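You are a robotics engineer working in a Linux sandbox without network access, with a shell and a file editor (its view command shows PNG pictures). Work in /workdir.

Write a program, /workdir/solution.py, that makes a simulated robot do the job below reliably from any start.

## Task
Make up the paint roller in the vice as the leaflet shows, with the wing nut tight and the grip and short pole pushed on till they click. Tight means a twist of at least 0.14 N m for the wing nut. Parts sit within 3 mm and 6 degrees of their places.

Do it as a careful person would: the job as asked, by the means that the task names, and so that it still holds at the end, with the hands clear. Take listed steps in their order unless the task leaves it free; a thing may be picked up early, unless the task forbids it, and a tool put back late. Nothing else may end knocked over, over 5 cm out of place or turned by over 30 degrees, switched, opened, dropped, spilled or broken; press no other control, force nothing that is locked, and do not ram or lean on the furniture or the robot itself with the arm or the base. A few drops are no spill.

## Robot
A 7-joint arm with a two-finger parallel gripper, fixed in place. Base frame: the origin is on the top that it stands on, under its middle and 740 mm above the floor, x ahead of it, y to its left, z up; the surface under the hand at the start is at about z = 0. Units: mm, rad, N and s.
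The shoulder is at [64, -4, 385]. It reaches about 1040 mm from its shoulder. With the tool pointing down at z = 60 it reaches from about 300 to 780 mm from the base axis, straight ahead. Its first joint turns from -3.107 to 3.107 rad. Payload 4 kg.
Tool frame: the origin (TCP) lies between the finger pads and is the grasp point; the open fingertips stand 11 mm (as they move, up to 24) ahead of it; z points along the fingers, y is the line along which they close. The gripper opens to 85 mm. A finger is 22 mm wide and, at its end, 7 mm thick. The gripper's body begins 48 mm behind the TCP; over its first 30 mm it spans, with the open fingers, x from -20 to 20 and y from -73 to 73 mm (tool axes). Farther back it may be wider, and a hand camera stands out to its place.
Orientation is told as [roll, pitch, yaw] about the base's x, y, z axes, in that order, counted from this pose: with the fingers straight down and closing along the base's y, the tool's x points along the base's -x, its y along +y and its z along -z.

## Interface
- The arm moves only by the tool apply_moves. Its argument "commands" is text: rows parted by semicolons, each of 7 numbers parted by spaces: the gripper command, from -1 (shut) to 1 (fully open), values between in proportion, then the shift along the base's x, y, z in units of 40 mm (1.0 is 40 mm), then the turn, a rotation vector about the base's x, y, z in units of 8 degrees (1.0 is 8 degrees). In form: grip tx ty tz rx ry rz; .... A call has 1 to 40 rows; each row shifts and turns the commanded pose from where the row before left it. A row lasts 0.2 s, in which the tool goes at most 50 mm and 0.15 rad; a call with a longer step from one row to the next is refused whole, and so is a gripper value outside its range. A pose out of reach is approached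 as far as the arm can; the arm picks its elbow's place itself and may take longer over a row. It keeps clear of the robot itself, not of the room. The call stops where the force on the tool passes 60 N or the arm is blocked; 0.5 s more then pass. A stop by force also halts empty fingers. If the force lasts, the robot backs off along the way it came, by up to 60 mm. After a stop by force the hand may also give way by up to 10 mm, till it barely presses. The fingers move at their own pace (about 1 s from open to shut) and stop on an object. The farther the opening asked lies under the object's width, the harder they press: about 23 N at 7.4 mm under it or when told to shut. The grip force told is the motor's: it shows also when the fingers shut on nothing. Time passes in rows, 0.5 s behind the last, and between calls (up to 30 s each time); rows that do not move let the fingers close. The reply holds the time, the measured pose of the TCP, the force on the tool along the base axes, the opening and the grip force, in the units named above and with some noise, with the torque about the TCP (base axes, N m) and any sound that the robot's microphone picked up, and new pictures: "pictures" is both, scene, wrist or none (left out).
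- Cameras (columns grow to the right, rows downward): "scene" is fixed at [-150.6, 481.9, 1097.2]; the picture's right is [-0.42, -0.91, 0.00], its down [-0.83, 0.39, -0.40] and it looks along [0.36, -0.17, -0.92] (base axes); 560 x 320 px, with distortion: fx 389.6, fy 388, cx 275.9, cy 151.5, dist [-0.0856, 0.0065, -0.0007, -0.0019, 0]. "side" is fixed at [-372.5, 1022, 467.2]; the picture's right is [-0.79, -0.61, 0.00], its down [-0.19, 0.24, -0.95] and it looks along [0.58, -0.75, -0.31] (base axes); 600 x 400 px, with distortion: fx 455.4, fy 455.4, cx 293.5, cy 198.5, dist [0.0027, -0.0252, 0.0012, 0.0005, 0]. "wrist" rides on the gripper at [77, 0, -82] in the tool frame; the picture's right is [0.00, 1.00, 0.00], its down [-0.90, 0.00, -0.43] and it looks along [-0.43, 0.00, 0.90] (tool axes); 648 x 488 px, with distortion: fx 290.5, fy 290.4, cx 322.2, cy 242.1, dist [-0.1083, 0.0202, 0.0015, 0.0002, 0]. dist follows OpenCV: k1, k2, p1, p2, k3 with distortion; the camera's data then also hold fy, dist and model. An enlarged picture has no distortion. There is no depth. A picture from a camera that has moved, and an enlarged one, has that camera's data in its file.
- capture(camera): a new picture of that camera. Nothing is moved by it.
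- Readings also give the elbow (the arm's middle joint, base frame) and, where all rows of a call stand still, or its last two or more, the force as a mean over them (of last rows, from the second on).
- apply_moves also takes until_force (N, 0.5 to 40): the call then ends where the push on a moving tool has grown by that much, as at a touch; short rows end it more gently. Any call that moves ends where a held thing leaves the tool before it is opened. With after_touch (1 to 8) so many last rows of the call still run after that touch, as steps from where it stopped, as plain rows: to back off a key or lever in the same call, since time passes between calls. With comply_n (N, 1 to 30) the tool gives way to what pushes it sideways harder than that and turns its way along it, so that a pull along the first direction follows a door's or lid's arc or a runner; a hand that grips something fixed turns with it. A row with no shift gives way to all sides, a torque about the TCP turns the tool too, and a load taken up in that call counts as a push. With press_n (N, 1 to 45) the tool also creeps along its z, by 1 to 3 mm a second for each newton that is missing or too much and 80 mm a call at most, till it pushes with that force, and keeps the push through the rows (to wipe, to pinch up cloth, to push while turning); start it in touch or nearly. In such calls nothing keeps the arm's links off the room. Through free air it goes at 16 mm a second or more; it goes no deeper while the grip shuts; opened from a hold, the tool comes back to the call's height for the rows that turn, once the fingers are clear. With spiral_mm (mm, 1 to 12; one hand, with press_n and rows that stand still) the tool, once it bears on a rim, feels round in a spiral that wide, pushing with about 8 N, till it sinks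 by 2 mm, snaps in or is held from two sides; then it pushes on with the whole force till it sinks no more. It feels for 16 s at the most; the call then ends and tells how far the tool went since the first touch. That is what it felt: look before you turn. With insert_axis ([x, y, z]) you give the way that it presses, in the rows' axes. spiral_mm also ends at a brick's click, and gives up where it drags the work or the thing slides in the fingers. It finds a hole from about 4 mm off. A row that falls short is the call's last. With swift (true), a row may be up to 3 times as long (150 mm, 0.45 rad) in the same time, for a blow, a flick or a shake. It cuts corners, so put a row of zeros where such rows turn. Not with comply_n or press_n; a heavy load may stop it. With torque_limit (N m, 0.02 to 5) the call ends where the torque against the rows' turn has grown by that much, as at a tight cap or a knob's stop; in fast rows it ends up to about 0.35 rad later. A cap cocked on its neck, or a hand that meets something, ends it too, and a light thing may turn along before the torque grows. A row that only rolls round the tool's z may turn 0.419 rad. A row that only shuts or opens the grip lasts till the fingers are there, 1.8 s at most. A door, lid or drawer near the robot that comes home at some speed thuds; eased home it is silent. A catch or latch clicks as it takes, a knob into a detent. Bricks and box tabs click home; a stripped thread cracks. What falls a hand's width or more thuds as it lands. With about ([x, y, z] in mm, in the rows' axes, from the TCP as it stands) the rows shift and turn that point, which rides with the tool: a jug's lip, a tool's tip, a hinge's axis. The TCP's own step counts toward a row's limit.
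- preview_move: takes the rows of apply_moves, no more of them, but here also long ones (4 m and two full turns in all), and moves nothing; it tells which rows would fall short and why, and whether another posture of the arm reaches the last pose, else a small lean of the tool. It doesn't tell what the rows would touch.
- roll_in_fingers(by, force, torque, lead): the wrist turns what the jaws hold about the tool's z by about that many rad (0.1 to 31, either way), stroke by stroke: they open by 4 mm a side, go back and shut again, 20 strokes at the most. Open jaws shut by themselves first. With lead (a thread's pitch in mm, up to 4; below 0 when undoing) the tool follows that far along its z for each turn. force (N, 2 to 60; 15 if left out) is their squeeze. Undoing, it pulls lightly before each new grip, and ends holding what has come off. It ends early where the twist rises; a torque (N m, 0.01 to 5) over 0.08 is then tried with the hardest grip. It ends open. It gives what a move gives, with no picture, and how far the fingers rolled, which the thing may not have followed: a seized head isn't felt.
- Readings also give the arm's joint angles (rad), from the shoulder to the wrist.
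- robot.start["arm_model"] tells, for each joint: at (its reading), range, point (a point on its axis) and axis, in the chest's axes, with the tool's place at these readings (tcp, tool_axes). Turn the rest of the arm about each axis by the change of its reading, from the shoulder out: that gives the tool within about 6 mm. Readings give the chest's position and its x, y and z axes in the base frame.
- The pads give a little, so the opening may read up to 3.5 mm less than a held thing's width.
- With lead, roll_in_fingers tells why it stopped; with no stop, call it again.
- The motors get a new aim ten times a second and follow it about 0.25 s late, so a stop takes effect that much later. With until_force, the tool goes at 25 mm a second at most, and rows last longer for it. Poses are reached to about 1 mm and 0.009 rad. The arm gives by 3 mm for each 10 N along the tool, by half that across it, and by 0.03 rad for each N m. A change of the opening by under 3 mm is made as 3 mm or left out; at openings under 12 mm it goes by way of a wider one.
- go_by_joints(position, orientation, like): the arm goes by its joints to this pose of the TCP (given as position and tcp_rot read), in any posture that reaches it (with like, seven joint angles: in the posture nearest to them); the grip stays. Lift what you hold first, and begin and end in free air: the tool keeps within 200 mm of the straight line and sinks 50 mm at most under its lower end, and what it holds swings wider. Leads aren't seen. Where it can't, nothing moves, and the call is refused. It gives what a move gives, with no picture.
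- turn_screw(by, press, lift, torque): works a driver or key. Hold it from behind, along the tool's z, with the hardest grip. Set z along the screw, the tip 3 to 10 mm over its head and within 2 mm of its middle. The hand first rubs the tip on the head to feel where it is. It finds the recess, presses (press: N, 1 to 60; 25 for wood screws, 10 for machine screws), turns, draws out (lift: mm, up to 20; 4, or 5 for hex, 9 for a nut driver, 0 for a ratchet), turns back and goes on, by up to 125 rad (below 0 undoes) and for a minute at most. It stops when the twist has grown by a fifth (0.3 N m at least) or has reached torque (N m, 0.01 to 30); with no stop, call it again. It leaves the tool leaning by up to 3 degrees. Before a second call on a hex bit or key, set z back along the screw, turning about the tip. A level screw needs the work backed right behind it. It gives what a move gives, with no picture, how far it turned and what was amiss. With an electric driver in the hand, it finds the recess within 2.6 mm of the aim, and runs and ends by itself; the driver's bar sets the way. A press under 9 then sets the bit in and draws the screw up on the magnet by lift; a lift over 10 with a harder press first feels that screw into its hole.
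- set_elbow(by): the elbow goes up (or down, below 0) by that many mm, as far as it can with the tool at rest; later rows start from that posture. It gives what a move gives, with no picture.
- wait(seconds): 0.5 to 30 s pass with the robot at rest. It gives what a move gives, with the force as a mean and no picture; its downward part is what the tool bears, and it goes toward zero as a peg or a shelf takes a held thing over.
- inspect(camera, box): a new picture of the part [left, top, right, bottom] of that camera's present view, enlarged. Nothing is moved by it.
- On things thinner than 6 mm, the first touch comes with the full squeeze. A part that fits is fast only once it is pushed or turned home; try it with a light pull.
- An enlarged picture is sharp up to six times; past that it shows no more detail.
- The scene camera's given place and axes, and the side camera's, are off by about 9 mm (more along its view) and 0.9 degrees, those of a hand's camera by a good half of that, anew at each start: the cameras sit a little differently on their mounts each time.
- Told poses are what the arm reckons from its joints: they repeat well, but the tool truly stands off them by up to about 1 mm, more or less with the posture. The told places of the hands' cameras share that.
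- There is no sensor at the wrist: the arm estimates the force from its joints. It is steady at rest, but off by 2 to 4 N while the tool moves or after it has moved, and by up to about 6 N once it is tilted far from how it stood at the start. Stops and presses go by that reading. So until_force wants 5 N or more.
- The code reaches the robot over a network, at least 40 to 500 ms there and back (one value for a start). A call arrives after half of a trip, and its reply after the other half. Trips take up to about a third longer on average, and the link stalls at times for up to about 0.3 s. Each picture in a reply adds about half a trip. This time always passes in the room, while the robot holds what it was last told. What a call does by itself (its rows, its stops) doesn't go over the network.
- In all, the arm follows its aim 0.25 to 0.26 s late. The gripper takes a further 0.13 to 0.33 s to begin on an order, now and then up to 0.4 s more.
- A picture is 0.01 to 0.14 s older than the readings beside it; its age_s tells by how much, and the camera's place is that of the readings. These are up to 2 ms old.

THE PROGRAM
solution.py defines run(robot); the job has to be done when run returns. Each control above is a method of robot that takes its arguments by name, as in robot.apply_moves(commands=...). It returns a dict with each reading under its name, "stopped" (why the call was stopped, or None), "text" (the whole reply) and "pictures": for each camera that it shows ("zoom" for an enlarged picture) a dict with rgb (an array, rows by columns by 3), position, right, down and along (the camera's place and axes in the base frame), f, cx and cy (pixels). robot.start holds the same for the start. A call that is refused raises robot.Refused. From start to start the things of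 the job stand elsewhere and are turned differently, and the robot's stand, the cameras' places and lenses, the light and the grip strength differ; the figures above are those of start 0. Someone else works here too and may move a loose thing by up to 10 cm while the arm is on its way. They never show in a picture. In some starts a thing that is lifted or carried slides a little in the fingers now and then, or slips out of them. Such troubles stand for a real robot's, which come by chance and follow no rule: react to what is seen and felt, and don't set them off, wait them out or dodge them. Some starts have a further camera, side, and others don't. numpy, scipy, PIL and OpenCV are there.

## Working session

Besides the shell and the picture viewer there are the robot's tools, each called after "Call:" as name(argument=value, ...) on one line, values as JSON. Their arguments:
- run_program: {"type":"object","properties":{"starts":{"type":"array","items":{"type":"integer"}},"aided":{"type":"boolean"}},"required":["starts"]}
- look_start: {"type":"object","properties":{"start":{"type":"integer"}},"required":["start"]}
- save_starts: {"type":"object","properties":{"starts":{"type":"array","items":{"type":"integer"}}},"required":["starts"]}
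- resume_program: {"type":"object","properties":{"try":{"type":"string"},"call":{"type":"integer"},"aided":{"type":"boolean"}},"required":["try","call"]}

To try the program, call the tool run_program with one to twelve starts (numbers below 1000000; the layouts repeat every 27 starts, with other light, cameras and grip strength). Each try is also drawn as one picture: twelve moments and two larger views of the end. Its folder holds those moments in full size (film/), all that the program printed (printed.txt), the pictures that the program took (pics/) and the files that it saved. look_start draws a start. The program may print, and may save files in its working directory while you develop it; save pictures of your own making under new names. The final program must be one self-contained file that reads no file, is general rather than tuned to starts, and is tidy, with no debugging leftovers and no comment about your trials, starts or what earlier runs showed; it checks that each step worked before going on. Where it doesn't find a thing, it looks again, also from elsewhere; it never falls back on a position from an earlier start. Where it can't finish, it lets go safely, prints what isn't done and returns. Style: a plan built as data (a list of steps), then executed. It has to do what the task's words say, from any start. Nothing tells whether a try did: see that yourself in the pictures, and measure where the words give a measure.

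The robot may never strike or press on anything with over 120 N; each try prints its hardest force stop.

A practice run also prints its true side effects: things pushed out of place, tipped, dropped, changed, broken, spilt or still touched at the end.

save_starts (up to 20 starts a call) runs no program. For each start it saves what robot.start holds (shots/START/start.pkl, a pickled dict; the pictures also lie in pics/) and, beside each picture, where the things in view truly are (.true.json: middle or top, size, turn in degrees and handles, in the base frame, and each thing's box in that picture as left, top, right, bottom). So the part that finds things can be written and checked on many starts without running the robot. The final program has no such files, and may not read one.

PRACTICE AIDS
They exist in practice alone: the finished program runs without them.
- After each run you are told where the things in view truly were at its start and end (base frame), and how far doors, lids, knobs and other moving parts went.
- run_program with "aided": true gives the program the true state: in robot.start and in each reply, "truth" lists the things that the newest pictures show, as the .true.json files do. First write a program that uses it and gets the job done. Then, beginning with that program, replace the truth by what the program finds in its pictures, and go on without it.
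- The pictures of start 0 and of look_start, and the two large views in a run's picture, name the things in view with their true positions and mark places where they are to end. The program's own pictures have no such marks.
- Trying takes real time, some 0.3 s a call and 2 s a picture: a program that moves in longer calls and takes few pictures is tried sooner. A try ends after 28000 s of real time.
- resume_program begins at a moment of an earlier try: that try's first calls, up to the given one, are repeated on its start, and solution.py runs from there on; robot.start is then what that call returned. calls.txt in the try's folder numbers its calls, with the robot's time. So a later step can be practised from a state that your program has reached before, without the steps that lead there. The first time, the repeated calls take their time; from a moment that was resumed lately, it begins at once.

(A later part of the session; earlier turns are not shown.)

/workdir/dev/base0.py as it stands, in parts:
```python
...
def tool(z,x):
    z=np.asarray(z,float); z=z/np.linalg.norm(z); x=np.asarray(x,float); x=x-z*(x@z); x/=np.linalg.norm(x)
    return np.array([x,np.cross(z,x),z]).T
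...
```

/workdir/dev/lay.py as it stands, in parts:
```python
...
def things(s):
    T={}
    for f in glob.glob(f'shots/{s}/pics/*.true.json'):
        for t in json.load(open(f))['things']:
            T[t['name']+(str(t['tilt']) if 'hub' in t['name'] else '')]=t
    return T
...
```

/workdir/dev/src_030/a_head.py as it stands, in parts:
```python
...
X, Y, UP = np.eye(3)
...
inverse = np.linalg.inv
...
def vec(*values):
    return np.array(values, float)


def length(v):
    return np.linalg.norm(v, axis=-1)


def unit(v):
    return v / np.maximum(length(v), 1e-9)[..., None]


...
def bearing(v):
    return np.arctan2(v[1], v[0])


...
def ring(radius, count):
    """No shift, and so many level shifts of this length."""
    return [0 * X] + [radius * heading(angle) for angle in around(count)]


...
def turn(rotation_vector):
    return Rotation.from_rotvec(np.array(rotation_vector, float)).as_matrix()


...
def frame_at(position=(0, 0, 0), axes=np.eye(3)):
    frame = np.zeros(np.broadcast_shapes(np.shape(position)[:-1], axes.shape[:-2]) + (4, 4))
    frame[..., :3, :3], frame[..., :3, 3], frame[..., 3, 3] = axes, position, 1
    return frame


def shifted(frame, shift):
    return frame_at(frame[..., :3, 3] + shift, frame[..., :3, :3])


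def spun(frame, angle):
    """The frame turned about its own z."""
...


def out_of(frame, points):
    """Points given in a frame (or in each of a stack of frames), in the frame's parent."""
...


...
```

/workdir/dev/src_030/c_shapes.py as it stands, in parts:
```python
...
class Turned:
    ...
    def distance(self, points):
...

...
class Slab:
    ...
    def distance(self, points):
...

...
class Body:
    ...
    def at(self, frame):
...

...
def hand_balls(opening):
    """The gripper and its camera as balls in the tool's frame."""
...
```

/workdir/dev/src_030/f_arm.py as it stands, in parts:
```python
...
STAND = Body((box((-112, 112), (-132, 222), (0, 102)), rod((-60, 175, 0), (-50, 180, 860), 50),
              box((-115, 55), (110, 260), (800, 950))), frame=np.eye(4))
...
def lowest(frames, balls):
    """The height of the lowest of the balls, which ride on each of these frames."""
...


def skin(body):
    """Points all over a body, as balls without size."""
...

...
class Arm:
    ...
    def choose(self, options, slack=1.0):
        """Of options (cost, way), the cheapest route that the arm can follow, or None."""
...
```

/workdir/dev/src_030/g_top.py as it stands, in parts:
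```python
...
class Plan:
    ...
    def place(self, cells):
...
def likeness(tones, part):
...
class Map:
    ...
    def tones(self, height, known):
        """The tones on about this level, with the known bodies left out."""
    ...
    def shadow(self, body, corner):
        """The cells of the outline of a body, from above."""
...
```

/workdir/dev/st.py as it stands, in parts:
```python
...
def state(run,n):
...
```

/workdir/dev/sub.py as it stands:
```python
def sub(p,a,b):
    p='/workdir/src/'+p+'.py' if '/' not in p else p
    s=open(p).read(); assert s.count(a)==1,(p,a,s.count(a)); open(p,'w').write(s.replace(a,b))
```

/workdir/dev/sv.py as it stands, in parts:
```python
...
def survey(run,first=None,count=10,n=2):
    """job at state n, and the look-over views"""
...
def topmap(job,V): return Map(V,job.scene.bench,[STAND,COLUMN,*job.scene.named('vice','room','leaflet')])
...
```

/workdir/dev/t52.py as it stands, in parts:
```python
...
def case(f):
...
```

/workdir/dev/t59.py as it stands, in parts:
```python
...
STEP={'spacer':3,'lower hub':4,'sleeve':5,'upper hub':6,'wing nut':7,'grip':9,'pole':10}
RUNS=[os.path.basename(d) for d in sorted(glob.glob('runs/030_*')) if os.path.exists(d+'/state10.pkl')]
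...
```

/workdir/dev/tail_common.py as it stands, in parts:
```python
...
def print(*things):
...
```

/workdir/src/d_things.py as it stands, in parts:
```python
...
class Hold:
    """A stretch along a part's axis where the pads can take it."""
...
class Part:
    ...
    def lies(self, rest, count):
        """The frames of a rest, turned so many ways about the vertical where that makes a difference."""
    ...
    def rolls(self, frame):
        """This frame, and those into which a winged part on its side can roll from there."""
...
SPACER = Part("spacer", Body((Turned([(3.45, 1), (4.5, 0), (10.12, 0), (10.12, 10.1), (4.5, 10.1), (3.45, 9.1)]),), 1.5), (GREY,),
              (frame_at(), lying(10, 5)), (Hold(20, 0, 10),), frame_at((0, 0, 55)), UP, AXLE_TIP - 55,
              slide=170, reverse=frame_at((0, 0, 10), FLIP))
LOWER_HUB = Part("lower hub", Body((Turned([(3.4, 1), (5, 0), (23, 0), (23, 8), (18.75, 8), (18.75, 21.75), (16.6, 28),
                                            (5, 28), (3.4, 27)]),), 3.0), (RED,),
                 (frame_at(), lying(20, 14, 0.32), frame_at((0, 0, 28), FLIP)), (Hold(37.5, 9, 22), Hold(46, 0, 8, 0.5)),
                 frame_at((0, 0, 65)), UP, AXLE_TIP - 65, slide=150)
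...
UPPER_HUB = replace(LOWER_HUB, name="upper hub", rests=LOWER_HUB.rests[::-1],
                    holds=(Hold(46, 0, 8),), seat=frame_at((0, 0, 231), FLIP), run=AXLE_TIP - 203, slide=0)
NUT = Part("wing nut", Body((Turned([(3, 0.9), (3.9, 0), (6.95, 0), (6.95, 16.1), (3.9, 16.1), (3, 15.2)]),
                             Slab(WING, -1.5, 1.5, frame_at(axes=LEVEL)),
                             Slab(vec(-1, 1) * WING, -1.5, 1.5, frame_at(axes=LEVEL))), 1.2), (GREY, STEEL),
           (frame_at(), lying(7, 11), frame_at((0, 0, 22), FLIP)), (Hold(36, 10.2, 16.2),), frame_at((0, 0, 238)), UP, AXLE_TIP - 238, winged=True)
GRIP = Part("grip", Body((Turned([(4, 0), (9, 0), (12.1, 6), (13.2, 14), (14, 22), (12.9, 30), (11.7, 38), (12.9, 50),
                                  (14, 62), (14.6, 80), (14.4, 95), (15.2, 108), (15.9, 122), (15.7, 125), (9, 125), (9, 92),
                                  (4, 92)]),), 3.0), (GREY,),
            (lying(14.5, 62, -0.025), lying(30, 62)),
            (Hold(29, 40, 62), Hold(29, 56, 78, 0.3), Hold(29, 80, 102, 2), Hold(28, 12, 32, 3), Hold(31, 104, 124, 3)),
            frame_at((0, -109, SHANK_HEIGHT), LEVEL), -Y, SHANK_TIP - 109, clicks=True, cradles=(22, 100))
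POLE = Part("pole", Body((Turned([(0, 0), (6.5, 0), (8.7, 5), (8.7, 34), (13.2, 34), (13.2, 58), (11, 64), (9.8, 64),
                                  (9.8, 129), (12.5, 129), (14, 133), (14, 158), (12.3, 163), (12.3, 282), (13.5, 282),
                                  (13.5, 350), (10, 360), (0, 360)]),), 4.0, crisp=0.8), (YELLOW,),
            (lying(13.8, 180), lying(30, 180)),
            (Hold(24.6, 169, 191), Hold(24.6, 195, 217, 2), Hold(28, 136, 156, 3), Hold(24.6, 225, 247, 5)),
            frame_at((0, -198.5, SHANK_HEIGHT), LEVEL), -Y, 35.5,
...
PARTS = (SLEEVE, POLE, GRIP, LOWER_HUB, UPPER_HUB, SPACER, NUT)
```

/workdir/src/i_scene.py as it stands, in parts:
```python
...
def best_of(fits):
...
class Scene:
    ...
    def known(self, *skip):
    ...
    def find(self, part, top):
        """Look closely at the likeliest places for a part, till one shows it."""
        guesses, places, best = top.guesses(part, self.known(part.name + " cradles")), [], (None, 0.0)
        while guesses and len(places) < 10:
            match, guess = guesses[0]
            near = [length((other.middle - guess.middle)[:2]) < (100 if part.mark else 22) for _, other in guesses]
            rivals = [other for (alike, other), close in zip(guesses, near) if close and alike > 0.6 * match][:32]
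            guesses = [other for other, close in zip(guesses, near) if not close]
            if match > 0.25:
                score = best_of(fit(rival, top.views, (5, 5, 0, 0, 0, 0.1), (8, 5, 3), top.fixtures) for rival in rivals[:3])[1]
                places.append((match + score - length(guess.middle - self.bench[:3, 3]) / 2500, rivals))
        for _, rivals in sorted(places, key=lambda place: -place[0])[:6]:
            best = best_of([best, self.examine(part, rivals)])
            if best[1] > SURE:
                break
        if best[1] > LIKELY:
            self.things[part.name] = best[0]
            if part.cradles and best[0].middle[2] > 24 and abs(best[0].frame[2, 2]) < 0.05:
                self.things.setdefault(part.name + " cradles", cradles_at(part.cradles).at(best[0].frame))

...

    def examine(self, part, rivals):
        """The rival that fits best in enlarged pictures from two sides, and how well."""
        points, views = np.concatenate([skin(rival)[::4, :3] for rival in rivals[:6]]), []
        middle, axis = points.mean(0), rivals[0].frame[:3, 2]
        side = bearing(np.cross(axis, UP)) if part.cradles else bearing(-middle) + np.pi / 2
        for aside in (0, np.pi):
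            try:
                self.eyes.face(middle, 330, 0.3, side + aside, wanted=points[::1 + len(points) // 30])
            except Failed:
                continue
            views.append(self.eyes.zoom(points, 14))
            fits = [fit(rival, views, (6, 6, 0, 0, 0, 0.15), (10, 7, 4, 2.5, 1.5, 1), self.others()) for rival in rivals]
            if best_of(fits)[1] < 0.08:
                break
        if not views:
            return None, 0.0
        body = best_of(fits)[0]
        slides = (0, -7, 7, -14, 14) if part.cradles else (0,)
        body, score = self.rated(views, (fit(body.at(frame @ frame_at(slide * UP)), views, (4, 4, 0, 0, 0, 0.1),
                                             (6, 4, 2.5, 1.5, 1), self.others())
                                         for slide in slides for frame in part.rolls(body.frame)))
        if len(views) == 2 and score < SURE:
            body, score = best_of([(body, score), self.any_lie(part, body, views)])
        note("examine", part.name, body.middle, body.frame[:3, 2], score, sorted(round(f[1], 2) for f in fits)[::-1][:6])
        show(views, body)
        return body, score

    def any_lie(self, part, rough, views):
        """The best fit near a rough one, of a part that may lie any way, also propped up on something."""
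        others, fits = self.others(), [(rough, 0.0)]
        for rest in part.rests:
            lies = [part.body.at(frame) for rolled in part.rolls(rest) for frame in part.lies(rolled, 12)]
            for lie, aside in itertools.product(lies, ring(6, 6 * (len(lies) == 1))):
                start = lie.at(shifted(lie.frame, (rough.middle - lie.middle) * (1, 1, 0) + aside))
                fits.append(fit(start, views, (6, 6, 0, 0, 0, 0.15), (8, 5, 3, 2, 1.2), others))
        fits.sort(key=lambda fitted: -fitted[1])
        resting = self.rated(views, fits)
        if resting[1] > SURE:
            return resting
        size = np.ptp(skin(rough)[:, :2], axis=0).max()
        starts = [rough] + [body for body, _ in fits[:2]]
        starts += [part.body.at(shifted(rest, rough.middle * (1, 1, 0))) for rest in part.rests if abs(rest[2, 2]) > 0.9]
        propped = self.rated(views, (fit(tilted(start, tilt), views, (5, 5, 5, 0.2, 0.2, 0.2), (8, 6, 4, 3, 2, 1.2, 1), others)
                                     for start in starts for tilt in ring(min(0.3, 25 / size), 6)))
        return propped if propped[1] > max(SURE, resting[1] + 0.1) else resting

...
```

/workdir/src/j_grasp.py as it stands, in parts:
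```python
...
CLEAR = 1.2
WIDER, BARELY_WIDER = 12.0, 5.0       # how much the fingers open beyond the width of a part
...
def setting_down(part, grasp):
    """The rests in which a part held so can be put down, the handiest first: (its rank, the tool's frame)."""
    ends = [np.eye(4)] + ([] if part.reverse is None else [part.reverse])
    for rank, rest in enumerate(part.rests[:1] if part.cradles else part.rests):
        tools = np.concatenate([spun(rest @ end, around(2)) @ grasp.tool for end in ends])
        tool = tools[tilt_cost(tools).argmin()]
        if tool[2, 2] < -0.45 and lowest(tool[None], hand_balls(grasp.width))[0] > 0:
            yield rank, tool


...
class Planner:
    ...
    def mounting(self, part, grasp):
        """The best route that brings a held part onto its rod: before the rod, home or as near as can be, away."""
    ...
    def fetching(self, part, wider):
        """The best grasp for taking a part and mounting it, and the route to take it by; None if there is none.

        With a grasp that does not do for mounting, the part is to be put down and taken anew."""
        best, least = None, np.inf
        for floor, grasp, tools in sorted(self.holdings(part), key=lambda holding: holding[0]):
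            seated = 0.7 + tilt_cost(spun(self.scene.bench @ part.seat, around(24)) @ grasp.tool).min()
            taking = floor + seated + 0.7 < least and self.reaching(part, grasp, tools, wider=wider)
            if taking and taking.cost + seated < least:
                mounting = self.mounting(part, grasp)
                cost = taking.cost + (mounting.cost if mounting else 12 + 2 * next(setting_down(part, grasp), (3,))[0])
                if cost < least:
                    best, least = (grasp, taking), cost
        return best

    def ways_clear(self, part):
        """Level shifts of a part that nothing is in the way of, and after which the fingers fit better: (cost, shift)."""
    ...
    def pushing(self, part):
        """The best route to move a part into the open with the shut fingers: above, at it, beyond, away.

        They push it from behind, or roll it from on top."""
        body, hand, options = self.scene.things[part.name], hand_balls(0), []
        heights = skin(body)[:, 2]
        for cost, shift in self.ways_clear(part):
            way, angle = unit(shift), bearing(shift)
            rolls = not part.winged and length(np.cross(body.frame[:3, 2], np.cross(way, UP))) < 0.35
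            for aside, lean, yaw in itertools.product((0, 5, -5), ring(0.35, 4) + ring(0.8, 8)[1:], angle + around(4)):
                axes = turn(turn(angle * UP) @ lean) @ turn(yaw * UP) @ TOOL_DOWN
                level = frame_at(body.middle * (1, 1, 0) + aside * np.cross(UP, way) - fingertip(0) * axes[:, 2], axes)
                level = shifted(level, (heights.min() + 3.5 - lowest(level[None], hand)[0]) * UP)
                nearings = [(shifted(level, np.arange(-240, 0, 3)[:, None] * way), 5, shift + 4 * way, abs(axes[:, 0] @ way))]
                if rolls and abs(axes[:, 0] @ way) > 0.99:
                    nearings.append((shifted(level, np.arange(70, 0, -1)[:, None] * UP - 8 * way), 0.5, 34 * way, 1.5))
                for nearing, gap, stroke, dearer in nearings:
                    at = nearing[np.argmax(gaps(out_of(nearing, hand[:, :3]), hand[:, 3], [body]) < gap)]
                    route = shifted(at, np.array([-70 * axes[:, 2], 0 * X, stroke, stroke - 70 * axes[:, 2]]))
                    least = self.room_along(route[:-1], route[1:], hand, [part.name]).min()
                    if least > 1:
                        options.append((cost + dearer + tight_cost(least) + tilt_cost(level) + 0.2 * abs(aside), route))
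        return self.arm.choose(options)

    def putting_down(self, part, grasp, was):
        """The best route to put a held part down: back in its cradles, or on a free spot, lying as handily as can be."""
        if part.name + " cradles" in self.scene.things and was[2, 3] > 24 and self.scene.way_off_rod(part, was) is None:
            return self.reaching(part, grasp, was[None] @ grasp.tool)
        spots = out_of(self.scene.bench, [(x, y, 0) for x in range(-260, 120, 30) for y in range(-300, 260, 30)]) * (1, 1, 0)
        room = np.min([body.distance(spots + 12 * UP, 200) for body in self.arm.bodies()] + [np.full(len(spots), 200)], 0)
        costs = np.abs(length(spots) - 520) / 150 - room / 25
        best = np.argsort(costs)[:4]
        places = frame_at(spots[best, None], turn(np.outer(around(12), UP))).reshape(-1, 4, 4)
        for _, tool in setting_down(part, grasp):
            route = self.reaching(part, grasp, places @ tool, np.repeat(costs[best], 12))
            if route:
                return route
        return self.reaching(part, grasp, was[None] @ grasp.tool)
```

View /workdir/pics/m.png

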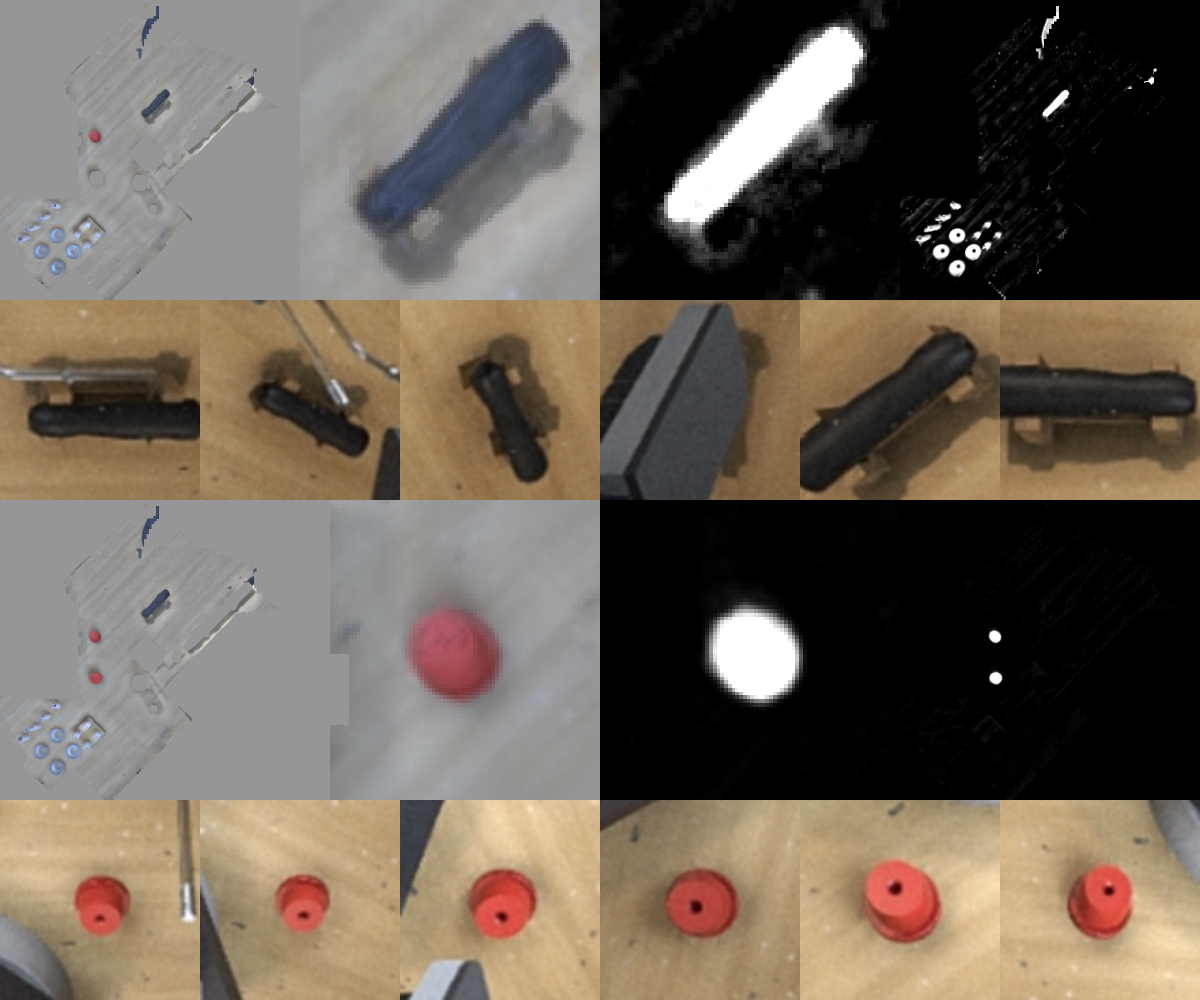

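```bash
cd /workdir; cat dev/lib.py; ls runs | tr '\n' ' '; cat > dev/t62.py <<'E'
exec(open('dev/sv.py').read())
def guesses(self, part, known, mode):
        found, mark = [], part.mark or part.body
        for rest in part.rests:
            points = skin(mark.at(rest))[:, :3]
            reach, top = length(points[:, :2]).max(), points[:, 2].max()
            height = top - 3 if mode==0 or top>100 else top/2
            alike = likeness(self.tones(height, known), part)
            taller = likeness(self.tones(height + 40, known), part) * (top < 23)
            half = int(reach / self.plan.cell) + 8
            for frame in part.lies(rest, 2 * max(8, int(reach / 4))):
                inside = np.zeros((2 * half + 1,) * 2, np.float32)
                cv2.fillConvexPoly(inside, self.shadow(mark.at(frame), vec(-1, -1, 0) * half * self.plan.cell), 1)
                border = cv2.dilate(inside, np.ones((13, 13))) - cv2.dilate(inside, np.ones((3, 3)))
                match = (cv2.filter2D(alike - 0.4 * taller, -1, inside / inside.sum())
                         - cv2.filter2D(alike, -1, border / border.sum()))
                for _ in range(8):
                    _, best, _, cell = cv2.minMaxLoc(match)
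                    found.append((best, part.body.at(shifted(frame, self.plan.place(cell)))))
                    cv2.circle(match, cell, half, 0, -1)
        return sorted(found, key=lambda guess: -guess[0])
for run in sys.argv[1:]:
    job,V=survey(run); top=topmap(job,V); out=run
    for part in (GRIP,POLE,LOWER_HUB,UPPER_HUB,SPACER,NUT):
        if part.name not in job.things: out+=f' | {part.name} -'; continue
        true=job.things[part.name]; known=job.scene.known(part.name,part.name+' cradles'); out+=f' | {part.name[:5]}'
        ends=[(0,0,part.body.solids[0].low[2]),(0,0,part.body.solids[0].high[2])]
        for mode in (0,1) if part in (GRIP,POLE,LOWER_HUB,UPPER_HUB) else (1,):
            G=guesses(top,part,known,mode); err=[length(out_of(b.frame,ends)-out_of(true.frame,ends)).max() for m,b in G]; k=int(np.argmin(err))
            out+=f' {err[k]:4.1f}({G[k][0]:.2f},{k})'
    print(out,flush=True)
E
(python3 dev/t62.py 034_start{81,82,83,84,85,86} > /tmp/a.txt 2>&1 &) ; python3 dev/t62.py 034_start{87,88,89,90,91,92} > /tmp/b.txt 2>&1; sleep 20; cat /tmp/a.txt /tmp/b.txt
```

```text
import sys,glob,json,pickle,time
src=''.join(open(f).read() for f in sorted(glob.glob('/workdir/src/*.py')))
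exec(compile(src,'all','exec'))
np.set_printoptions(precision=2,suppress=True,linewidth=200)
def load(f):
    d=json.load(open(f[:-4]+'.json')); d['rgb']=cv2.imread(f)[:,:,::-1].copy(); return d
def overlay(v,bodies,others=(),s=1):
    im=cv2.resize(v.rgb[:,:,::-1].copy(),None,fx=s,fy=s,interpolation=cv2.INTER_CUBIC)
    for b in bodies:
        p,d=b.edges(v.eye); sh=v.shows(p,[b,*others])
        for u in (v.project(p[sh])+.5)*s-.5: cv2.circle(im,(int(u[0]*16),int(u[1]*16)),20,(0,255,0),-1,cv2.LINE_AA,4)
    return im
def sheet(ims,n,w,out='/workdir/pics/m.png'):
    h=int(w*ims[0].shape[0]/ims[0].shape[1]); ims=[cv2.resize(i,(w,h),interpolation=cv2.INTER_AREA) for i in ims]
    while len(ims)%n: ims.append(ims[0]*0)
    cv2.imwrite(out,np.vstack([np.hstack(ims[i:i+n]) for i in range(0,len(ims),n)]))
def views_of(f):
    d=pickle.load(open(f,'rb')); out=[]
    for v in d['views']:
        T=v['told']; K=v['lens']
        out.append(View(dict(rgb=v['rgb'],position=T[:3,3],right=T[:3,0],down=T[:3,1],along=T[:3,2],f=K[0,0],fy=K[1,1],cx=K[0,2],cy=K[1,2],dist=v['dist']),hand=v['hand']))
    return d,out
SURV={int(f.split('start')[1].split('/')[0]):f for f in sorted(glob.glob('/workdir/runs/*/survey.pkl'))}
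002_start0 003_start0 004_start0 005_start0 006_start0 007_start0 008_start0 009_start0 010_start0 011_start0 012_start0 013_start0 014_start0 015_start0 016_start0 017_start0 017_start1 018_start10 018_start11 018_start12 018_start13 018_start2 018_start3 018_start4 018_start5 018_start6 018_start7 018_start8 018_start9 019_start0 019_start12 019_start4 019_start9 020_start0 020_start4 020_start7 020_start9 021_start0 021_start2 022_start0 022_start2 022_start3 022_start4 023_start3 024_start1 024_start10 024_start11 024_start12 024_start13 024_start3 024_start30 024_start5 024_start6 024_start7 024_start8 024_start9 025_start27 025_start28 025_start29 025_start31 025_start32 025_start33 025_start34 025_start35 025_start36 025_start37 025_start38 025_start40 026_start34 027_start37 028_start37 029_start40 030_start54 030_start55 030_start56 030_start57 030_start58 030_start59 030_start60 030_start61 030_start62 030_start63 030_start64 030_start65 031_start29 032_start29 033_start40 034_start81 034_start82 034_start83 034_start84 034_start85 034_start86 034_start87 034_start88 034_start89 034_start90 034_start91 034_start92 034_start81 | grip  5.9(0.80,2)  3.1(0.83,0) | pole  8.8(0.84,2)  8.8(0.84,0) | lower  5.2(0.78,0)  1.0(0.89,0) | upper  1.3(0.92,0)  7.8(0.92,4) | space  0.6(0.90,0) | wing   2.6(0.78,10)
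034_start82 | grip  7.1(0.81,2)  3.4(0.84,0) | pole 12.1(0.88,3) 12.1(0.88,1) | lower  6.5(0.79,0)  0.9(0.90,0) | upper  2.9(0.92,0)  7.3(0.92,0) | space  0.3(0.93,0) | wing   2.1(0.82,1)
034_start83 | grip  6.6(0.80,2)  3.0(0.83,1) | pole  6.4(0.84,2)  6.4(0.84,0) | lower  5.0(0.76,0)  0.7(0.88,0) | upper  2.8(0.92,0)  7.0(0.92,2) | space  0.9(0.90,0) | wing   1.9(0.67,51)
034_start84 | grip  3.9(0.79,2)  3.7(0.83,1) | pole  7.5(0.85,2)  7.5(0.85,0) | lower  8.9(0.86,0)  1.1(0.91,0) | upper  3.5(0.92,0)  5.7(0.92,0) | space  0.3(0.88,1) | wing   2.7(0.76,2)
034_start85 | grip - | pole 11.1(0.88,3) 11.1(0.88,1) | lower hub - | upper  2.2(0.91,0)  6.2(0.93,0) | space  1.3(0.87,0) | wing   2.7(0.82,0)
034_start86 | grip  6.9(0.82,2)  1.8(0.87,1) | pole  8.1(0.85,2)  8.1(0.85,0) | lower  5.9(0.77,0)  0.8(0.87,0) | upper  2.0(0.91,0)  6.4(0.92,1) | space  0.9(0.88,0) | wing   1.5(0.70,16)
034_start87 | grip  7.2(0.77,2)  0.9(0.81,1) | pole  7.4(0.81,2)  7.4(0.81,0) | lower  7.4(0.80,0)  1.0(0.89,0) | upper  0.6(0.90,0)  4.1(0.91,0) | space  0.9(0.91,0) | wing   2.6(0.81,12)
034_start88 | grip  9.3(0.82,1)  3.7(0.84,1) | pole  4.9(0.79,2)  4.9(0.79,0) | lower 10.9(0.87,0)  1.1(0.89,4) | upper  2.4(0.90,0)  6.5(0.92,0) | space  1.2(0.92,4) | wing   2.2(0.58,126)
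034_start89 | grip  8.2(0.77,2)  3.3(0.81,2) | pole  5.7(0.80,2)  5.7(0.80,0) | lower  5.6(0.78,0)  1.1(0.89,0) | upper  1.7(0.91,0)  4.6(0.92,0) | space  0.5(0.91,0) | wing   2.2(0.80,0)
034_start90 | grip  7.6(0.80,2)  3.2(0.85,0) | pole  5.7(0.83,2)  5.7(0.83,0) | lower  5.3(0.78,0)  0.7(0.89,0) | upper  1.4(0.91,0)  5.9(0.94,0) | space  0.5(0.92,0) | wing   2.9(0.78,7)
034_start91 | grip  5.0(0.78,2)  1.9(0.83,1) | pole  9.5(0.88,1)  9.5(0.88,0) | lower  9.3(0.80,0)  0.4(0.87,0) | upper  1.3(0.90,0)  3.7(0.92,0) | space  0.5(0.89,0) | wing   3.0(0.71,31)
034_start92 | grip  6.0(0.77,2)  3.3(0.82,0) | pole  9.0(0.84,2)  9.0(0.84,0) | lower  6.9(0.78,0)  0.6(0.89,0) | upper  3.6(0.91,0)  6.7(0.91,0) | space  1.5(0.93,0) | wing   1.6(0.72,25)
```

```bash
cd /workdir; cp -r src dev/src_034; cat > /tmp/e.py <<'E'
exec(open('dev/sub.py').read())
sub('g_top','''            points = skin(mark.at(rest))[:, :3]
            reach, height = length(points[:, :2]).max(), points[:, 2].max() - 3
            alike = likeness(self.tones(height, known), part)
            taller = likeness(self.tones(height + 40, known), part) * (height < 20)
''','''            points = skin(mark.at(rest))[:, :3]
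            reach = length(points[:, :2]).max()
            widest = points[length(points[:, :2]) > reach - 0.2, 2].max()
            alike = likeness(self.tones(widest, known), part)
            taller = likeness(self.tones(widest + 40, known), part) * (points[:, 2].max() < 23)
''')
sub('i_scene','''        others, fits = self.others(), [(rough, 0.0)]
        for rest in part.rests:
            lies = [part.body.at(frame) for rolled in part.rolls(rest) for frame in part.lies(rolled, 12)]
            for lie, aside in itertools.product(lies, ring(6, 6 * (len(lies) == 1))):
''','''        others, fits = self.others(), [(rough, 0.0)]
        alike = spun(frame_at(), bearing(rough.frame[:, 2]) + np.pi / 2)
        for rest in part.rests:
            lies = [part.body.at(alike @ frame) for rolled in part.rolls(rest)
                    for frame in part.lies(rolled, 2 if part.cradles else 12)]
            for lie, aside in itertools.product(lies, ring(6, 6) + ring(13, 10)[1:] if len(lies) < 3 else [0 * X]):
''')
E
python3 /tmp/e.py; cat > dev/t63.py <<'E'
exec(open('dev/t52.py').read().split("if __name__")[0])
for f in sys.argv[1:]:
    kind,part,body,V,others,true,s=case(f'runs/{f}.pkl')
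    job=state(f.split('/')[0],2); job.scene.others=lambda *a:others; t=time.time()
    b,sc=job.scene.any_lie(part,body,V); print(f,part.name,len(V),round(s,2),'->',b.middle,b.frame[:3,2],round(sc,2),round(time.time()-t),flush=True)
if 0:
  for p in PARTS:
    for rest in p.rests:
        points=skin((p.mark or p.body).at(rest))[:,:3]; reach=length(points[:,:2]).max(); print(p.name,points[length(points[:, :2]) > reach - 0.2, 2].max(),points[:,2].max())
E
grep -A1 "examine grip \[ 4[12]\|examine upper hub \[19" runs/034_start85/log.txt | grep show | awk '{printf "034_start85/show%03d ",$2}' > /tmp/l; cat /tmp/l; python3 dev/t63.py $(cat /tmp/l); sed -i 's/^if 0:/if len(sys.argv)==1:/' dev/t63.py; python3 dev/t63.py
```

```text
034_start85/show003 034_start85/show010 034_start85/show018 034_start85/show025 034_start85/show033 034_start85/show040 034_start85/show044 034_start85/show060 034_start85/show080 034_start85/show087 034_start85/show094 034_start85/show003 grip 2 0.11 -> [ 420.37 -134.91   30.  ] [ 0.71 -0.7   0.  ] 0.76 6
034_start85/show010 upper hub 2 0.04 -> [182.02 -18.55  14.  ] [0. 0. 1.] 0.83 4
034_start85/show018 grip 2 0.11 -> [ 420.4  -134.85   29.75] [ 0.71 -0.71  0.  ] 0.72 9
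034_start85/show025 upper hub 1 0.08 -> [181.99 -18.88  14.  ] [0. 0. 1.] 0.83 2
034_start85/show033 grip 2 0.17 -> [ 420.63 -134.98   30.  ] [ 0.71 -0.7   0.  ] 0.77 7
034_start85/show040 upper hub 1 0.08 -> [181.83 -18.99  14.  ] [0. 0. 1.] 0.82 2
034_start85/show044 grip 2 0.11 -> [ 420.58 -134.96   29.75] [ 0.71 -0.7   0.  ] 0.73 10
034_start85/show060 grip 2 0.14 -> [ 421.91 -135.64   30.  ] [-0.65  0.76  0.  ] 0.22 10
034_start85/show080 grip 2 0.14 -> [ 420.49 -134.73   30.  ] [ 0.71 -0.7   0.  ] 0.74 7
034_start85/show087 grip 2 0.15 -> [ 420.53 -134.87   30.  ] [ 0.71 -0.7   0.  ] 0.74 7
034_start85/show094 grip 2 0.74 -> [ 420.34 -134.86   30.  ] [ 0.71 -0.7   0.  ] 0.74 7
sleeve 146.5 150.0
sleeve 30.8 54.2
pole 19.3 26.1
pole 35.5 42.3
grip 16.1 31.8
grip 30.0 45.8
lower hub 8.0 28.0
lower hub 17.7 46.2
lower hub 28.0 28.0
upper hub 28.0 28.0
upper hub 17.7 46.2
upper hub 8.0 28.0
spacer 10.1 10.1
spacer 10.0 20.1
wing nut 13.1 22.0
wing nut 7.0 14.0
wing nut 8.9 22.0
```

```bash
cd /workdir; cat dev/t59.py; sed -n 1,200p runs/034_start91/log.txt | grep -n "take\|Trouble\|DROP\|====" | head -40
```

```text
exec(open('dev/st.py').read())
import os
def note(*a): pass
STEP={'spacer':3,'lower hub':4,'sleeve':5,'upper hub':6,'wing nut':7,'grip':9,'pole':10}
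RUNS=[os.path.basename(d) for d in sorted(glob.glob('runs/030_*')) if os.path.exists(d+'/state10.pkl')]
def make(seed):
    rng=np.random.default_rng(seed); name=list(STEP)[seed%7]; part=[p for p in PARTS if p.name==name][0]
    run=RUNS[rng.integers(len(RUNS))]; job=state(run,STEP[name]); old=job.things.pop(name,None) or job.things['grip']
    goal=out_of(job.scene.bench,part.seat[:3,3]+part.out*part.run)
    others=[replace(b,trim=10) if k=='clutter' else b for k,b in job.things.items()]+[STAND]
    gap=lambda f:min(o.distance(out_of(f,pts),30).min() for o in others)
    pts=skin(part.body.at(np.eye(4)))[:,:3]
    while True:
        rest=part.rests[0 if part.cradles else rng.integers(len(part.rests))]
        p=(old.middle+rng.random()*(goal-old.middle)+rng.normal(size=3)*45)*(1,1,0)
        yaw=rng.uniform(0,6.3) if not part.cradles else bearing(old.frame[:,2])+np.pi/2+rng.normal()*.25+np.pi*rng.integers(2)
        f=frame_at(p,turn(yaw*UP))@rest
        if gap(f)>0: break
    d=heading(rng.uniform(0,6.3)) if abs(f[2,2])>.9 else unit(np.cross(f[:3,2],UP))*rng.choice([-1,1])
    for k in range(int(rng.uniform(0,60))):
        if gap(shifted(f,d))<0: break
        f=shifted(f,d)
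    job.things[name]=part.body.at(f); return job,part,run,gap(f)
def real(run,n,name,src=None):
    job=state(run,n); part=[p for p in PARTS if p.name==name][0]
    for f in sorted(glob.glob(f'runs/{src or run}/show*.pkl'))[::-1]:
        d=pickle.load(open(f,'rb'))
        if d['name'][:2]==['examine',name] and any(name.split()[-1] in t['name'] and length(vec(*t['centre'])-part.body.at(d['frame']).middle)<8 for t in d['truth']): break
    job.things[name]=part.body.at(d['frame']); return job,part,run,0
if __name__=='__main__':
  for seed in eval(sys.argv[1]):
    job,part,run,g=make(seed) if isinstance(seed,int) else real(*seed); out=[]; t0=time.time()
    for k in range(4):
        for wider, trim in ((WIDER, 0), (WIDER, 8), (BARELY_WIDER, 16)):
            job.things["clutter"] = replace(job.things["clutter"], trim=trim); r=job.planner.fetching(part,wider)
            if r: break
        if r: out.append(f'ok{trim}'); break
        r=job.planner.pushing(part)
        if not r: out.append('STUCK'); break
        s=(r.way[2]-r.way[1])[:3,3]; roll=r.way[1,2,3]-24>job.things[part.name].middle[2]+4; s=s*(.6 if roll else 1); out.append(f'{"roll" if roll else "push"}{length(s):.0f}')
        job.things[part.name]=part.body.at(shifted(job.things[part.name].frame,s-4*unit(s)))
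    print(seed,part.name,run,'gap %.0f'%g,'axis z %.1f'%job.things[part.name].frame[2,2],*out,f'{time.time()-t0:.0f}s',flush=True)
1:[0s c0] ==== step 0 find the vice t 0.0
4:[16s c6] ==== step 1 find the parts t 17.1
21:[595s c101] ==== step 2 measure the roller's wire t 296.9
24:[615s c120] ==== step 3 put the spacer on the axle t 351.4
25:[665s c120] take spacer [[-0.64 -0.   -0.77] [11.21 -0.   25.83]] [ 0.    0.   47.33] 2.66
40:[705s c161] ==== step 4 put the lower hub on the axle t 448.8
41:[724s c161] take lower hub [[-0.64 -0.   -0.77] [15.96 -0.   31.15]] [ 0.    0.   56.38] 2.39
54:[767s c204] ==== step 5 put the sleeve on the lower hub t 547.1
55:[770s c204] take sleeve [[ -0.   -0.   -1. ] [ -0.   -0.  141.6]] [ 0.    0.   65.34] 0.76
61:[786s c225] DROPPED sleeve [442.  278.2 254.6]
63:[786s c225] Trouble, trying to put the sleeve on the lower hub: dropped for practice.
76:[1159s c300] take sleeve [[ -0.   -0.   -1. ] [ -0.   -0.  141.6]] [ 0.    0.   65.34] 0.52
90:[1233s c339] ==== step 6 put the upper hub in the sleeve t 890.3
91:[1235s c339] take upper hub [[ 0. -0.  1.] [-0. -0. 15.]] [ 0.    0.   43.71] 2.43
97:[1254s c361] DROPPED upper hub [588.9 151.7 310.5]
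99:[1254s c361] Trouble, trying to put the upper hub in the sleeve: dropped for practice.
112:[1873s c444] Trouble, trying to put the upper hub in the sleeve: the upper hub lay too close to something else.
123:[2037s c511] take upper hub [[-0. -0. -1.] [-0. -0. 24.]] [ 0.    0.   62.71] 2.27
128:[2047s c529] Trouble, trying to put the upper hub in the sleeve: the upper hub cannot be mounted as it is held.
129:[2064s c547] take upper hub [[-0. -0. -1.] [-0. -0. 24.]] [ 0.    0.   62.71] 2.21
134:[2073s c564] Trouble, trying to put the upper hub in the sleeve: the upper hub cannot be mounted as it is held.
136:[2087s c580] take upper hub [[-0. -0. -1.] [-0. -0. 24.]] [ 0.    0.   62.71] 2.21
141:[2095s c597] Trouble, trying to put the upper hub in the sleeve: the upper hub cannot be mounted as it is held.
143:[2108s c611] take upper hub [[-0. -0. -1.] [-0. -0. 24.]] [ 0.    0.   62.71] 2.21
148:[2117s c627] Trouble, trying to put the upper hub in the sleeve: the upper hub cannot be mounted as it is held.
150:[2129s c643] take upper hub [[-0. -0. -1.] [-0. -0. 24.]] [ 0.    0.   62.71] 2.21
155:[2138s c660] Trouble, trying to put the upper hub in the sleeve: the upper hub cannot be mounted as it is held.
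156:[2152s c675] take upper hub [[-0. -0. -1.] [-0. -0. 24.]] [ 0.    0.   62.71] 2.21
161:[2161s c692] Trouble, trying to put the upper hub in the sleeve: the upper hub cannot be mounted as it is held.
162:[2174s c708] take upper hub [[-0. -0. -1.] [-0. -0. 24.]] [ 0.    0.   62.71] 2.21
167:[2182s c725] Trouble, trying to put the upper hub in the sleeve: the upper hub cannot be mounted as it is held.
168:[2196s c741] take upper hub [[-0. -0. -1.] [-0. -0. 24.]] [ 0.    0.   62.71] 2.21
173:[2206s c758] Trouble, trying to put the upper hub in the sleeve: the upper hub cannot be mounted as it is held.
174:[2221s c774] take upper hub [[-0. -0. -1.] [-0. -0. 24.]] [ 0.    0.   62.71] 2.21
179:[2230s c791] Trouble, trying to put the upper hub in the sleeve: the upper hub cannot be mounted as it is held.
180:[2244s c807] take upper hub [[-0. -0. -1.] [-0. -0. 24.]] [ 0.    0.   62.71] 2.21
185:[2254s c824] Trouble, trying to put the upper hub in the sleeve: the upper hub cannot be mounted as it is held.
186:[2254s c824] ==== step 11 let go and take the hand clear t 2007.0
```

```bash
cd /workdir; cat > /tmp/e.py <<'E'
exec(open('dev/sub.py').read())
sub('d_things','''                    holds=(Hold(46, 0, 8),), seat=''','''                    holds=(Hold(46, 0, 8), Hold(37.5, 9, 22, 0.5)), seat=''')
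sub('j_grasp','12 + 2 * next(','12 + 5 * next(')
sub('i_scene','''        for _, rivals in sorted(places, key=lambda place: -place[0])[:6]:
            best = best_of([best, self.examine(part, rivals)])
''','''        for rank, (_, rivals) in enumerate(sorted(places, key=lambda place: -place[0])[:6]):
            best = best_of([best, self.examine(part, rivals, thorough=rank == 0)])
''')
sub('i_scene','def examine(self, part, rivals):','def examine(self, part, rivals, thorough):')
sub('i_scene','if best_of(fits)[1] < 0.08:','if best_of(fits)[1] < 0.08 and not thorough:')
E
python3 /tmp/e.py; cat > dev/t64.py <<'E'
exec(open('dev/t59.py').read().split("if __name__")[0])
cases=[(p,k) for p in PARTS for k in range(1 if p.cradles else len(p.rests))]
for seed in eval(sys.argv[1]):
    part,k=cases[seed%len(cases)]; rng=np.random.default_rng(seed); run=RUNS[rng.integers(len(RUNS))]; job=state(run,STEP[part.name]); job.things.pop(part.name,None)
    pts=skin(part.body.at(np.eye(4)))[:,:3]; others=list(job.things.values())+[STAND]
    while True:
        f=frame_at(out_of(job.scene.bench,(rng.uniform(-250,100),rng.uniform(-300,250),0))*(1,1,0),turn(rng.uniform(0,6.3)*UP))@part.rests[k]
        if min(o.distance(out_of(f,pts),50).min() for o in others)>25 and 280<length(f[:2,3])<750: break
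    job.things[part.name]=part.body.at(f); out=[]; t0=time.time()
    for n in range(5):
        out.append('z%.1f'%job.things[part.name].frame[2,2])
        r=job.planner.fetching(part,WIDER)
        if not r: out.append('NOTAKE'); break
        g,route=r; was=route.way[2]@inverse(g.tool); out.append(f'w{g.width:.0f} tool{route.way[2][2,2]:.2f}'); del job.things[part.name]
        job.arm.load=part.body.at(inverse(g.tool)); ok=job.planner.mounting(part,g)
        if ok: out.append('ok'); break
        r=job.planner.putting_down(part,g,was); job.arm.load=None
        if not r: out.append('NOPLACE'); break
        job.things[part.name]=part.body.at(r.way[2]@inverse(g.tool))
    else: out.append('LOOP')
    print(seed,part.name,run,*out,f'{time.time()-t0:.0f}s',flush=True)
E
(timeout 560 python3 dev/t64.py "range(0,30)" > /tmp/a.txt 2>&1 &) ; timeout 560 python3 dev/t64.py "range(30,60)" > /tmp/b.txt 2>&1; sleep 10; cat /tmp/a.txt /tmp/b.txt
```

```text
0 sleeve 030_start64 z1.0 w54 tool-1.00 ok 1s
1 sleeve 030_start60 z0.0 w54 tool-0.77 ok 4s
2 pole 030_start64 z0.0 w25 tool-0.98 ok 3s
3 grip 030_start64 z0.0 w29 tool-1.00 ok 3s
4 lower hub 030_start62 z1.0 w38 tool-0.77 ok 5s
5 lower hub 030_start62 z-0.3 w46 tool-0.66 ok 16s
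6 lower hub 030_start60 z-1.0 w46 tool-0.87 z-0.3 w46 tool-0.93 z-0.3 w46 tool-0.93 z-0.3 w46 tool-0.93 z-0.3 w46 tool-0.93 LOOP 117s
7 upper hub 030_start65 z-1.0 w46 tool-1.00 ok 1s
8 upper hub 030_start62 z-0.3 w46 tool-0.93 ok 3s
9 upper hub 030_start58 z1.0 w38 tool-0.64 z-0.3 w46 tool-0.93 ok 12s
10 spacer 030_start62 z1.0 w20 tool-0.77 ok 15s
11 spacer 030_start55 z0.0 w20 tool-0.87 ok 8s
12 wing nut 030_start61 z1.0 w36 tool-1.00 ok 1s
13 wing nut 030_start65 z0.0 w36 tool-0.98 ok 2s
14 wing nut 030_start55 z-1.0 w36 tool-0.94 z-1.0 w36 tool-0.94 z-1.0 w36 tool-0.98 z-1.0 w36 tool-0.98 z-1.0 w36 tool-0.98 LOOP 16s
15 sleeve 030_start65 z1.0 w54 tool-0.98 ok 2s
16 sleeve 030_start60 z0.0 w54 tool-0.97 ok 4s
17 pole 030_start62 z0.0 w25 tool-1.00 ok 2s
18 grip 030_start65 z0.0 w29 tool-1.00 ok 3s
19 lower hub 030_start61 z1.0 w38 tool-0.77 ok 5s
20 lower hub 030_start65 z-0.3 w46 tool-0.93 z-0.3 w46 tool-0.93 ok 45s
30 sleeve 030_start54 z1.0 w54 tool-1.00 ok 2s
31 sleeve 030_start60 z0.0 w54 tool-0.85 ok 5s
32 pole 030_start64 z0.0 w25 tool-0.98 ok 4s
33 grip 030_start64 z0.0 w29 tool-1.00 ok 3s
34 lower hub 030_start54 z1.0 w38 tool-0.77 ok 9s
35 lower hub 030_start54 z-0.3 w46 tool-0.66 ok 17s
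36 lower hub 030_start58 z-1.0 w46 tool-0.94 z-0.3 w46 tool-0.95 ok 31s
37 upper hub 030_start55 z-1.0 w46 tool-1.00 ok 1s
38 upper hub 030_start56 z-0.3 w46 tool-0.93 ok 2s
39 upper hub 030_start65 z1.0 w38 tool-0.64 z-0.3 w46 tool-0.93 ok 12s
40 spacer 030_start61 z1.0 w20 tool-0.77 ok 14s
41 spacer 030_start61 z0.0 w20 tool-0.75 ok 16s
42 wing nut 030_start54 z1.0 w36 tool-1.00 ok 1s
43 wing nut 030_start60 z0.0 w36 tool-0.98 ok 2s
44 wing nut 030_start62 z-1.0 w36 tool-0.94 z-1.0 w36 tool-1.00 z-1.0 w36 tool-1.00 z-1.0 w36 tool-1.00 z-1.0 w36 tool-1.00 LOOP 17s
45 sleeve 030_start65 z1.0 w54 tool-1.00 ok 1s
46 sleeve 030_start60 z0.0 w54 tool-0.94 ok 6s
47 pole 030_start54 z0.0 w25 tool-0.98 ok 5s
48 grip 030_start55 z0.0 w29 tool-0.98 ok 3s
49 lower hub 030_start54 z1.0 w38 tool-0.77 ok 8s
50 lower hub 030_start64 z-0.3 w46 tool-0.77 ok 16s
51 lower hub 030_start58 z-1.0 w46 tool-0.94 z-0.3 w46 tool-0.95 ok 34s
52 upper hub 030_start65 z-1.0 w46 tool-1.00 ok 1s
53 upper hub 030_start62 z-0.3 w46 tool-0.93 ok 3s
54 upper hub 030_start56 z1.0 w38 tool-0.64 z-0.3 w46 tool-0.93 ok 10s
55 spacer 030_start65 z1.0 w20 tool-0.64 ok 14s
56 spacer 030_start58 z0.0 w20 tool-0.75 ok 6s
57 wing nut 030_start54 z1.0 w36 tool-1.00 ok 1s
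58 wing nut 030_start60 z0.0 w36 tool-0.98 ok 1s
59 wing nut 030_start64 z-1.0 w36 tool-1.00 z-1.0 w36 tool-1.00 z-1.0 w36 tool-1.00 z-1.0 w36 tool-1.00 z-1.0 w36 tool-1.00 LOOP 15s
```

```bash
cd /workdir; cat > /tmp/e.py <<'E'
exec(open('dev/sub.py').read())
sub('j_grasp','''        if tool[2, 2] < -0.45 and lowest(tool[None], hand_balls(grasp.width))[0] > 0:
            yield rank, tool
''','''        short = max(CLEAR - lowest(tool[None], hand_balls(grasp.width))[0], 0)
        if tool[2, 2] < -0.45 and short < (12 if part.winged else CLEAR):
            yield rank, shifted(tool, short * UP)
''')
sub('j_grasp','''places @ tool, np.repeat(costs[best], 12))''','''places @ tool, np.repeat(costs[best], 12) + 2 * self.arm.chance.random(48))''')
sub('j_grasp','''        """The best route to put a held part down: back in its cradles, or on a free spot, lying as handily as can be."""
''','''        """A route to put a held part down: back in its cradles, or on a free spot, turned another way each time."""
''')
# pushing: first way that works
sub('j_grasp','''        body, hand, options = self.scene.things[part.name], hand_balls(0), []
        heights = skin(body)[:, 2]
        for cost, shift in self.ways_clear(part):
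            way, angle = unit(shift), bearing(shift)
''','''        body, hand, best = self.scene.things[part.name], hand_balls(0), None
        heights = skin(body)[:, 2]
        for cost, shift in sorted(self.ways_clear(part), key=lambda clear: clear[0]):
            if best and best.cost < cost + 4:
                break
            way, angle, options = unit(shift), bearing(shift), []
''')
sub('j_grasp','''0.2 * abs(aside), route))
        return self.arm.choose(options)
''','''0.2 * abs(aside), route))
            found = self.arm.choose(options)
            best = found if found and (not best or found.cost < best.cost) else best
        return best
''')
E
python3 /tmp/e.py; sed -i 's/job.things\[part.name\]=part.body.at(r.way\[2\]@inverse(g.tool))/f=r.way[2]@inverse(g.tool); job.things[part.name]=part.body.at(shifted(f,-out_of(f,pts)[:,2].min()*UP))/' dev/t64.py
(timeout 560 python3 dev/t64.py "[14,44,59,6,36]" > /tmp/a.txt 2>&1 &) ; timeout 560 python3 dev/t64.py "[21,20,51]" > /tmp/b.txt 2>&1; sleep 60; cat /tmp/a.txt /tmp/b.txt
```

```text
14 wing nut 030_start55 z-1.0 w36 tool-0.64 z0.0 w36 tool-1.00 ok 6s
44 wing nut 030_start62 z-1.0 w36 tool-0.87 z-0.0 w36 tool-0.98 ok 7s
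59 wing nut 030_start64 z-1.0 w36 tool-1.00 z-1.0 w36 tool-0.87 z-0.0 w36 tool-0.77 ok 10s
6 lower hub 030_start60 z-1.0 w46 tool-0.87 z-0.3 w46 tool-0.89 ok 58s
36 lower hub 030_start58 z-1.0 w46 tool-0.94 z-0.3 w46 tool-0.95 ok 44s
21 lower hub 030_start56 z-1.0 w46 tool-0.98 z-0.3 w46 tool-0.88 ok 30s
22 upper hub 030_start62 z-1.0 w46 tool-1.00 ok 1s
23 upper hub 030_start54 z-0.3 w46 tool-0.98 ok 7s
24 upper hub 030_start58 z1.0 w38 tool-0.64 z-0.3 w46 tool-0.93 ok 18s
25 spacer 030_start60 z1.0 w20 tool-0.77 ok 26s
26 spacer 030_start64 z0.0 w20 tool-0.87 ok 13s
27 wing nut 030_start54 z1.0 w36 tool-1.00 ok 1s
28 wing nut 030_start61 z0.0 w36 tool-1.00 ok 2s
29 wing nut 030_start65 z-1.0 w36 tool-0.87 z-1.0 w36 tool-1.00 z-1.0 w36 tool-1.00 z-1.0 w36 tool-1.00 z-1.0 w36 tool-1.00 LOOP 24s
21 lower hub 030_start56 z-1.0 w46 tool-0.98 z-0.3 w46 tool-0.88 ok 46s
20 lower hub 030_start65 z-0.3 w46 tool-0.93 z-0.3 w46 tool-0.51 ok 55s
51 lower hub 030_start58 z-1.0 w46 tool-0.94 z-0.3 w46 tool-0.95 ok 38s
```

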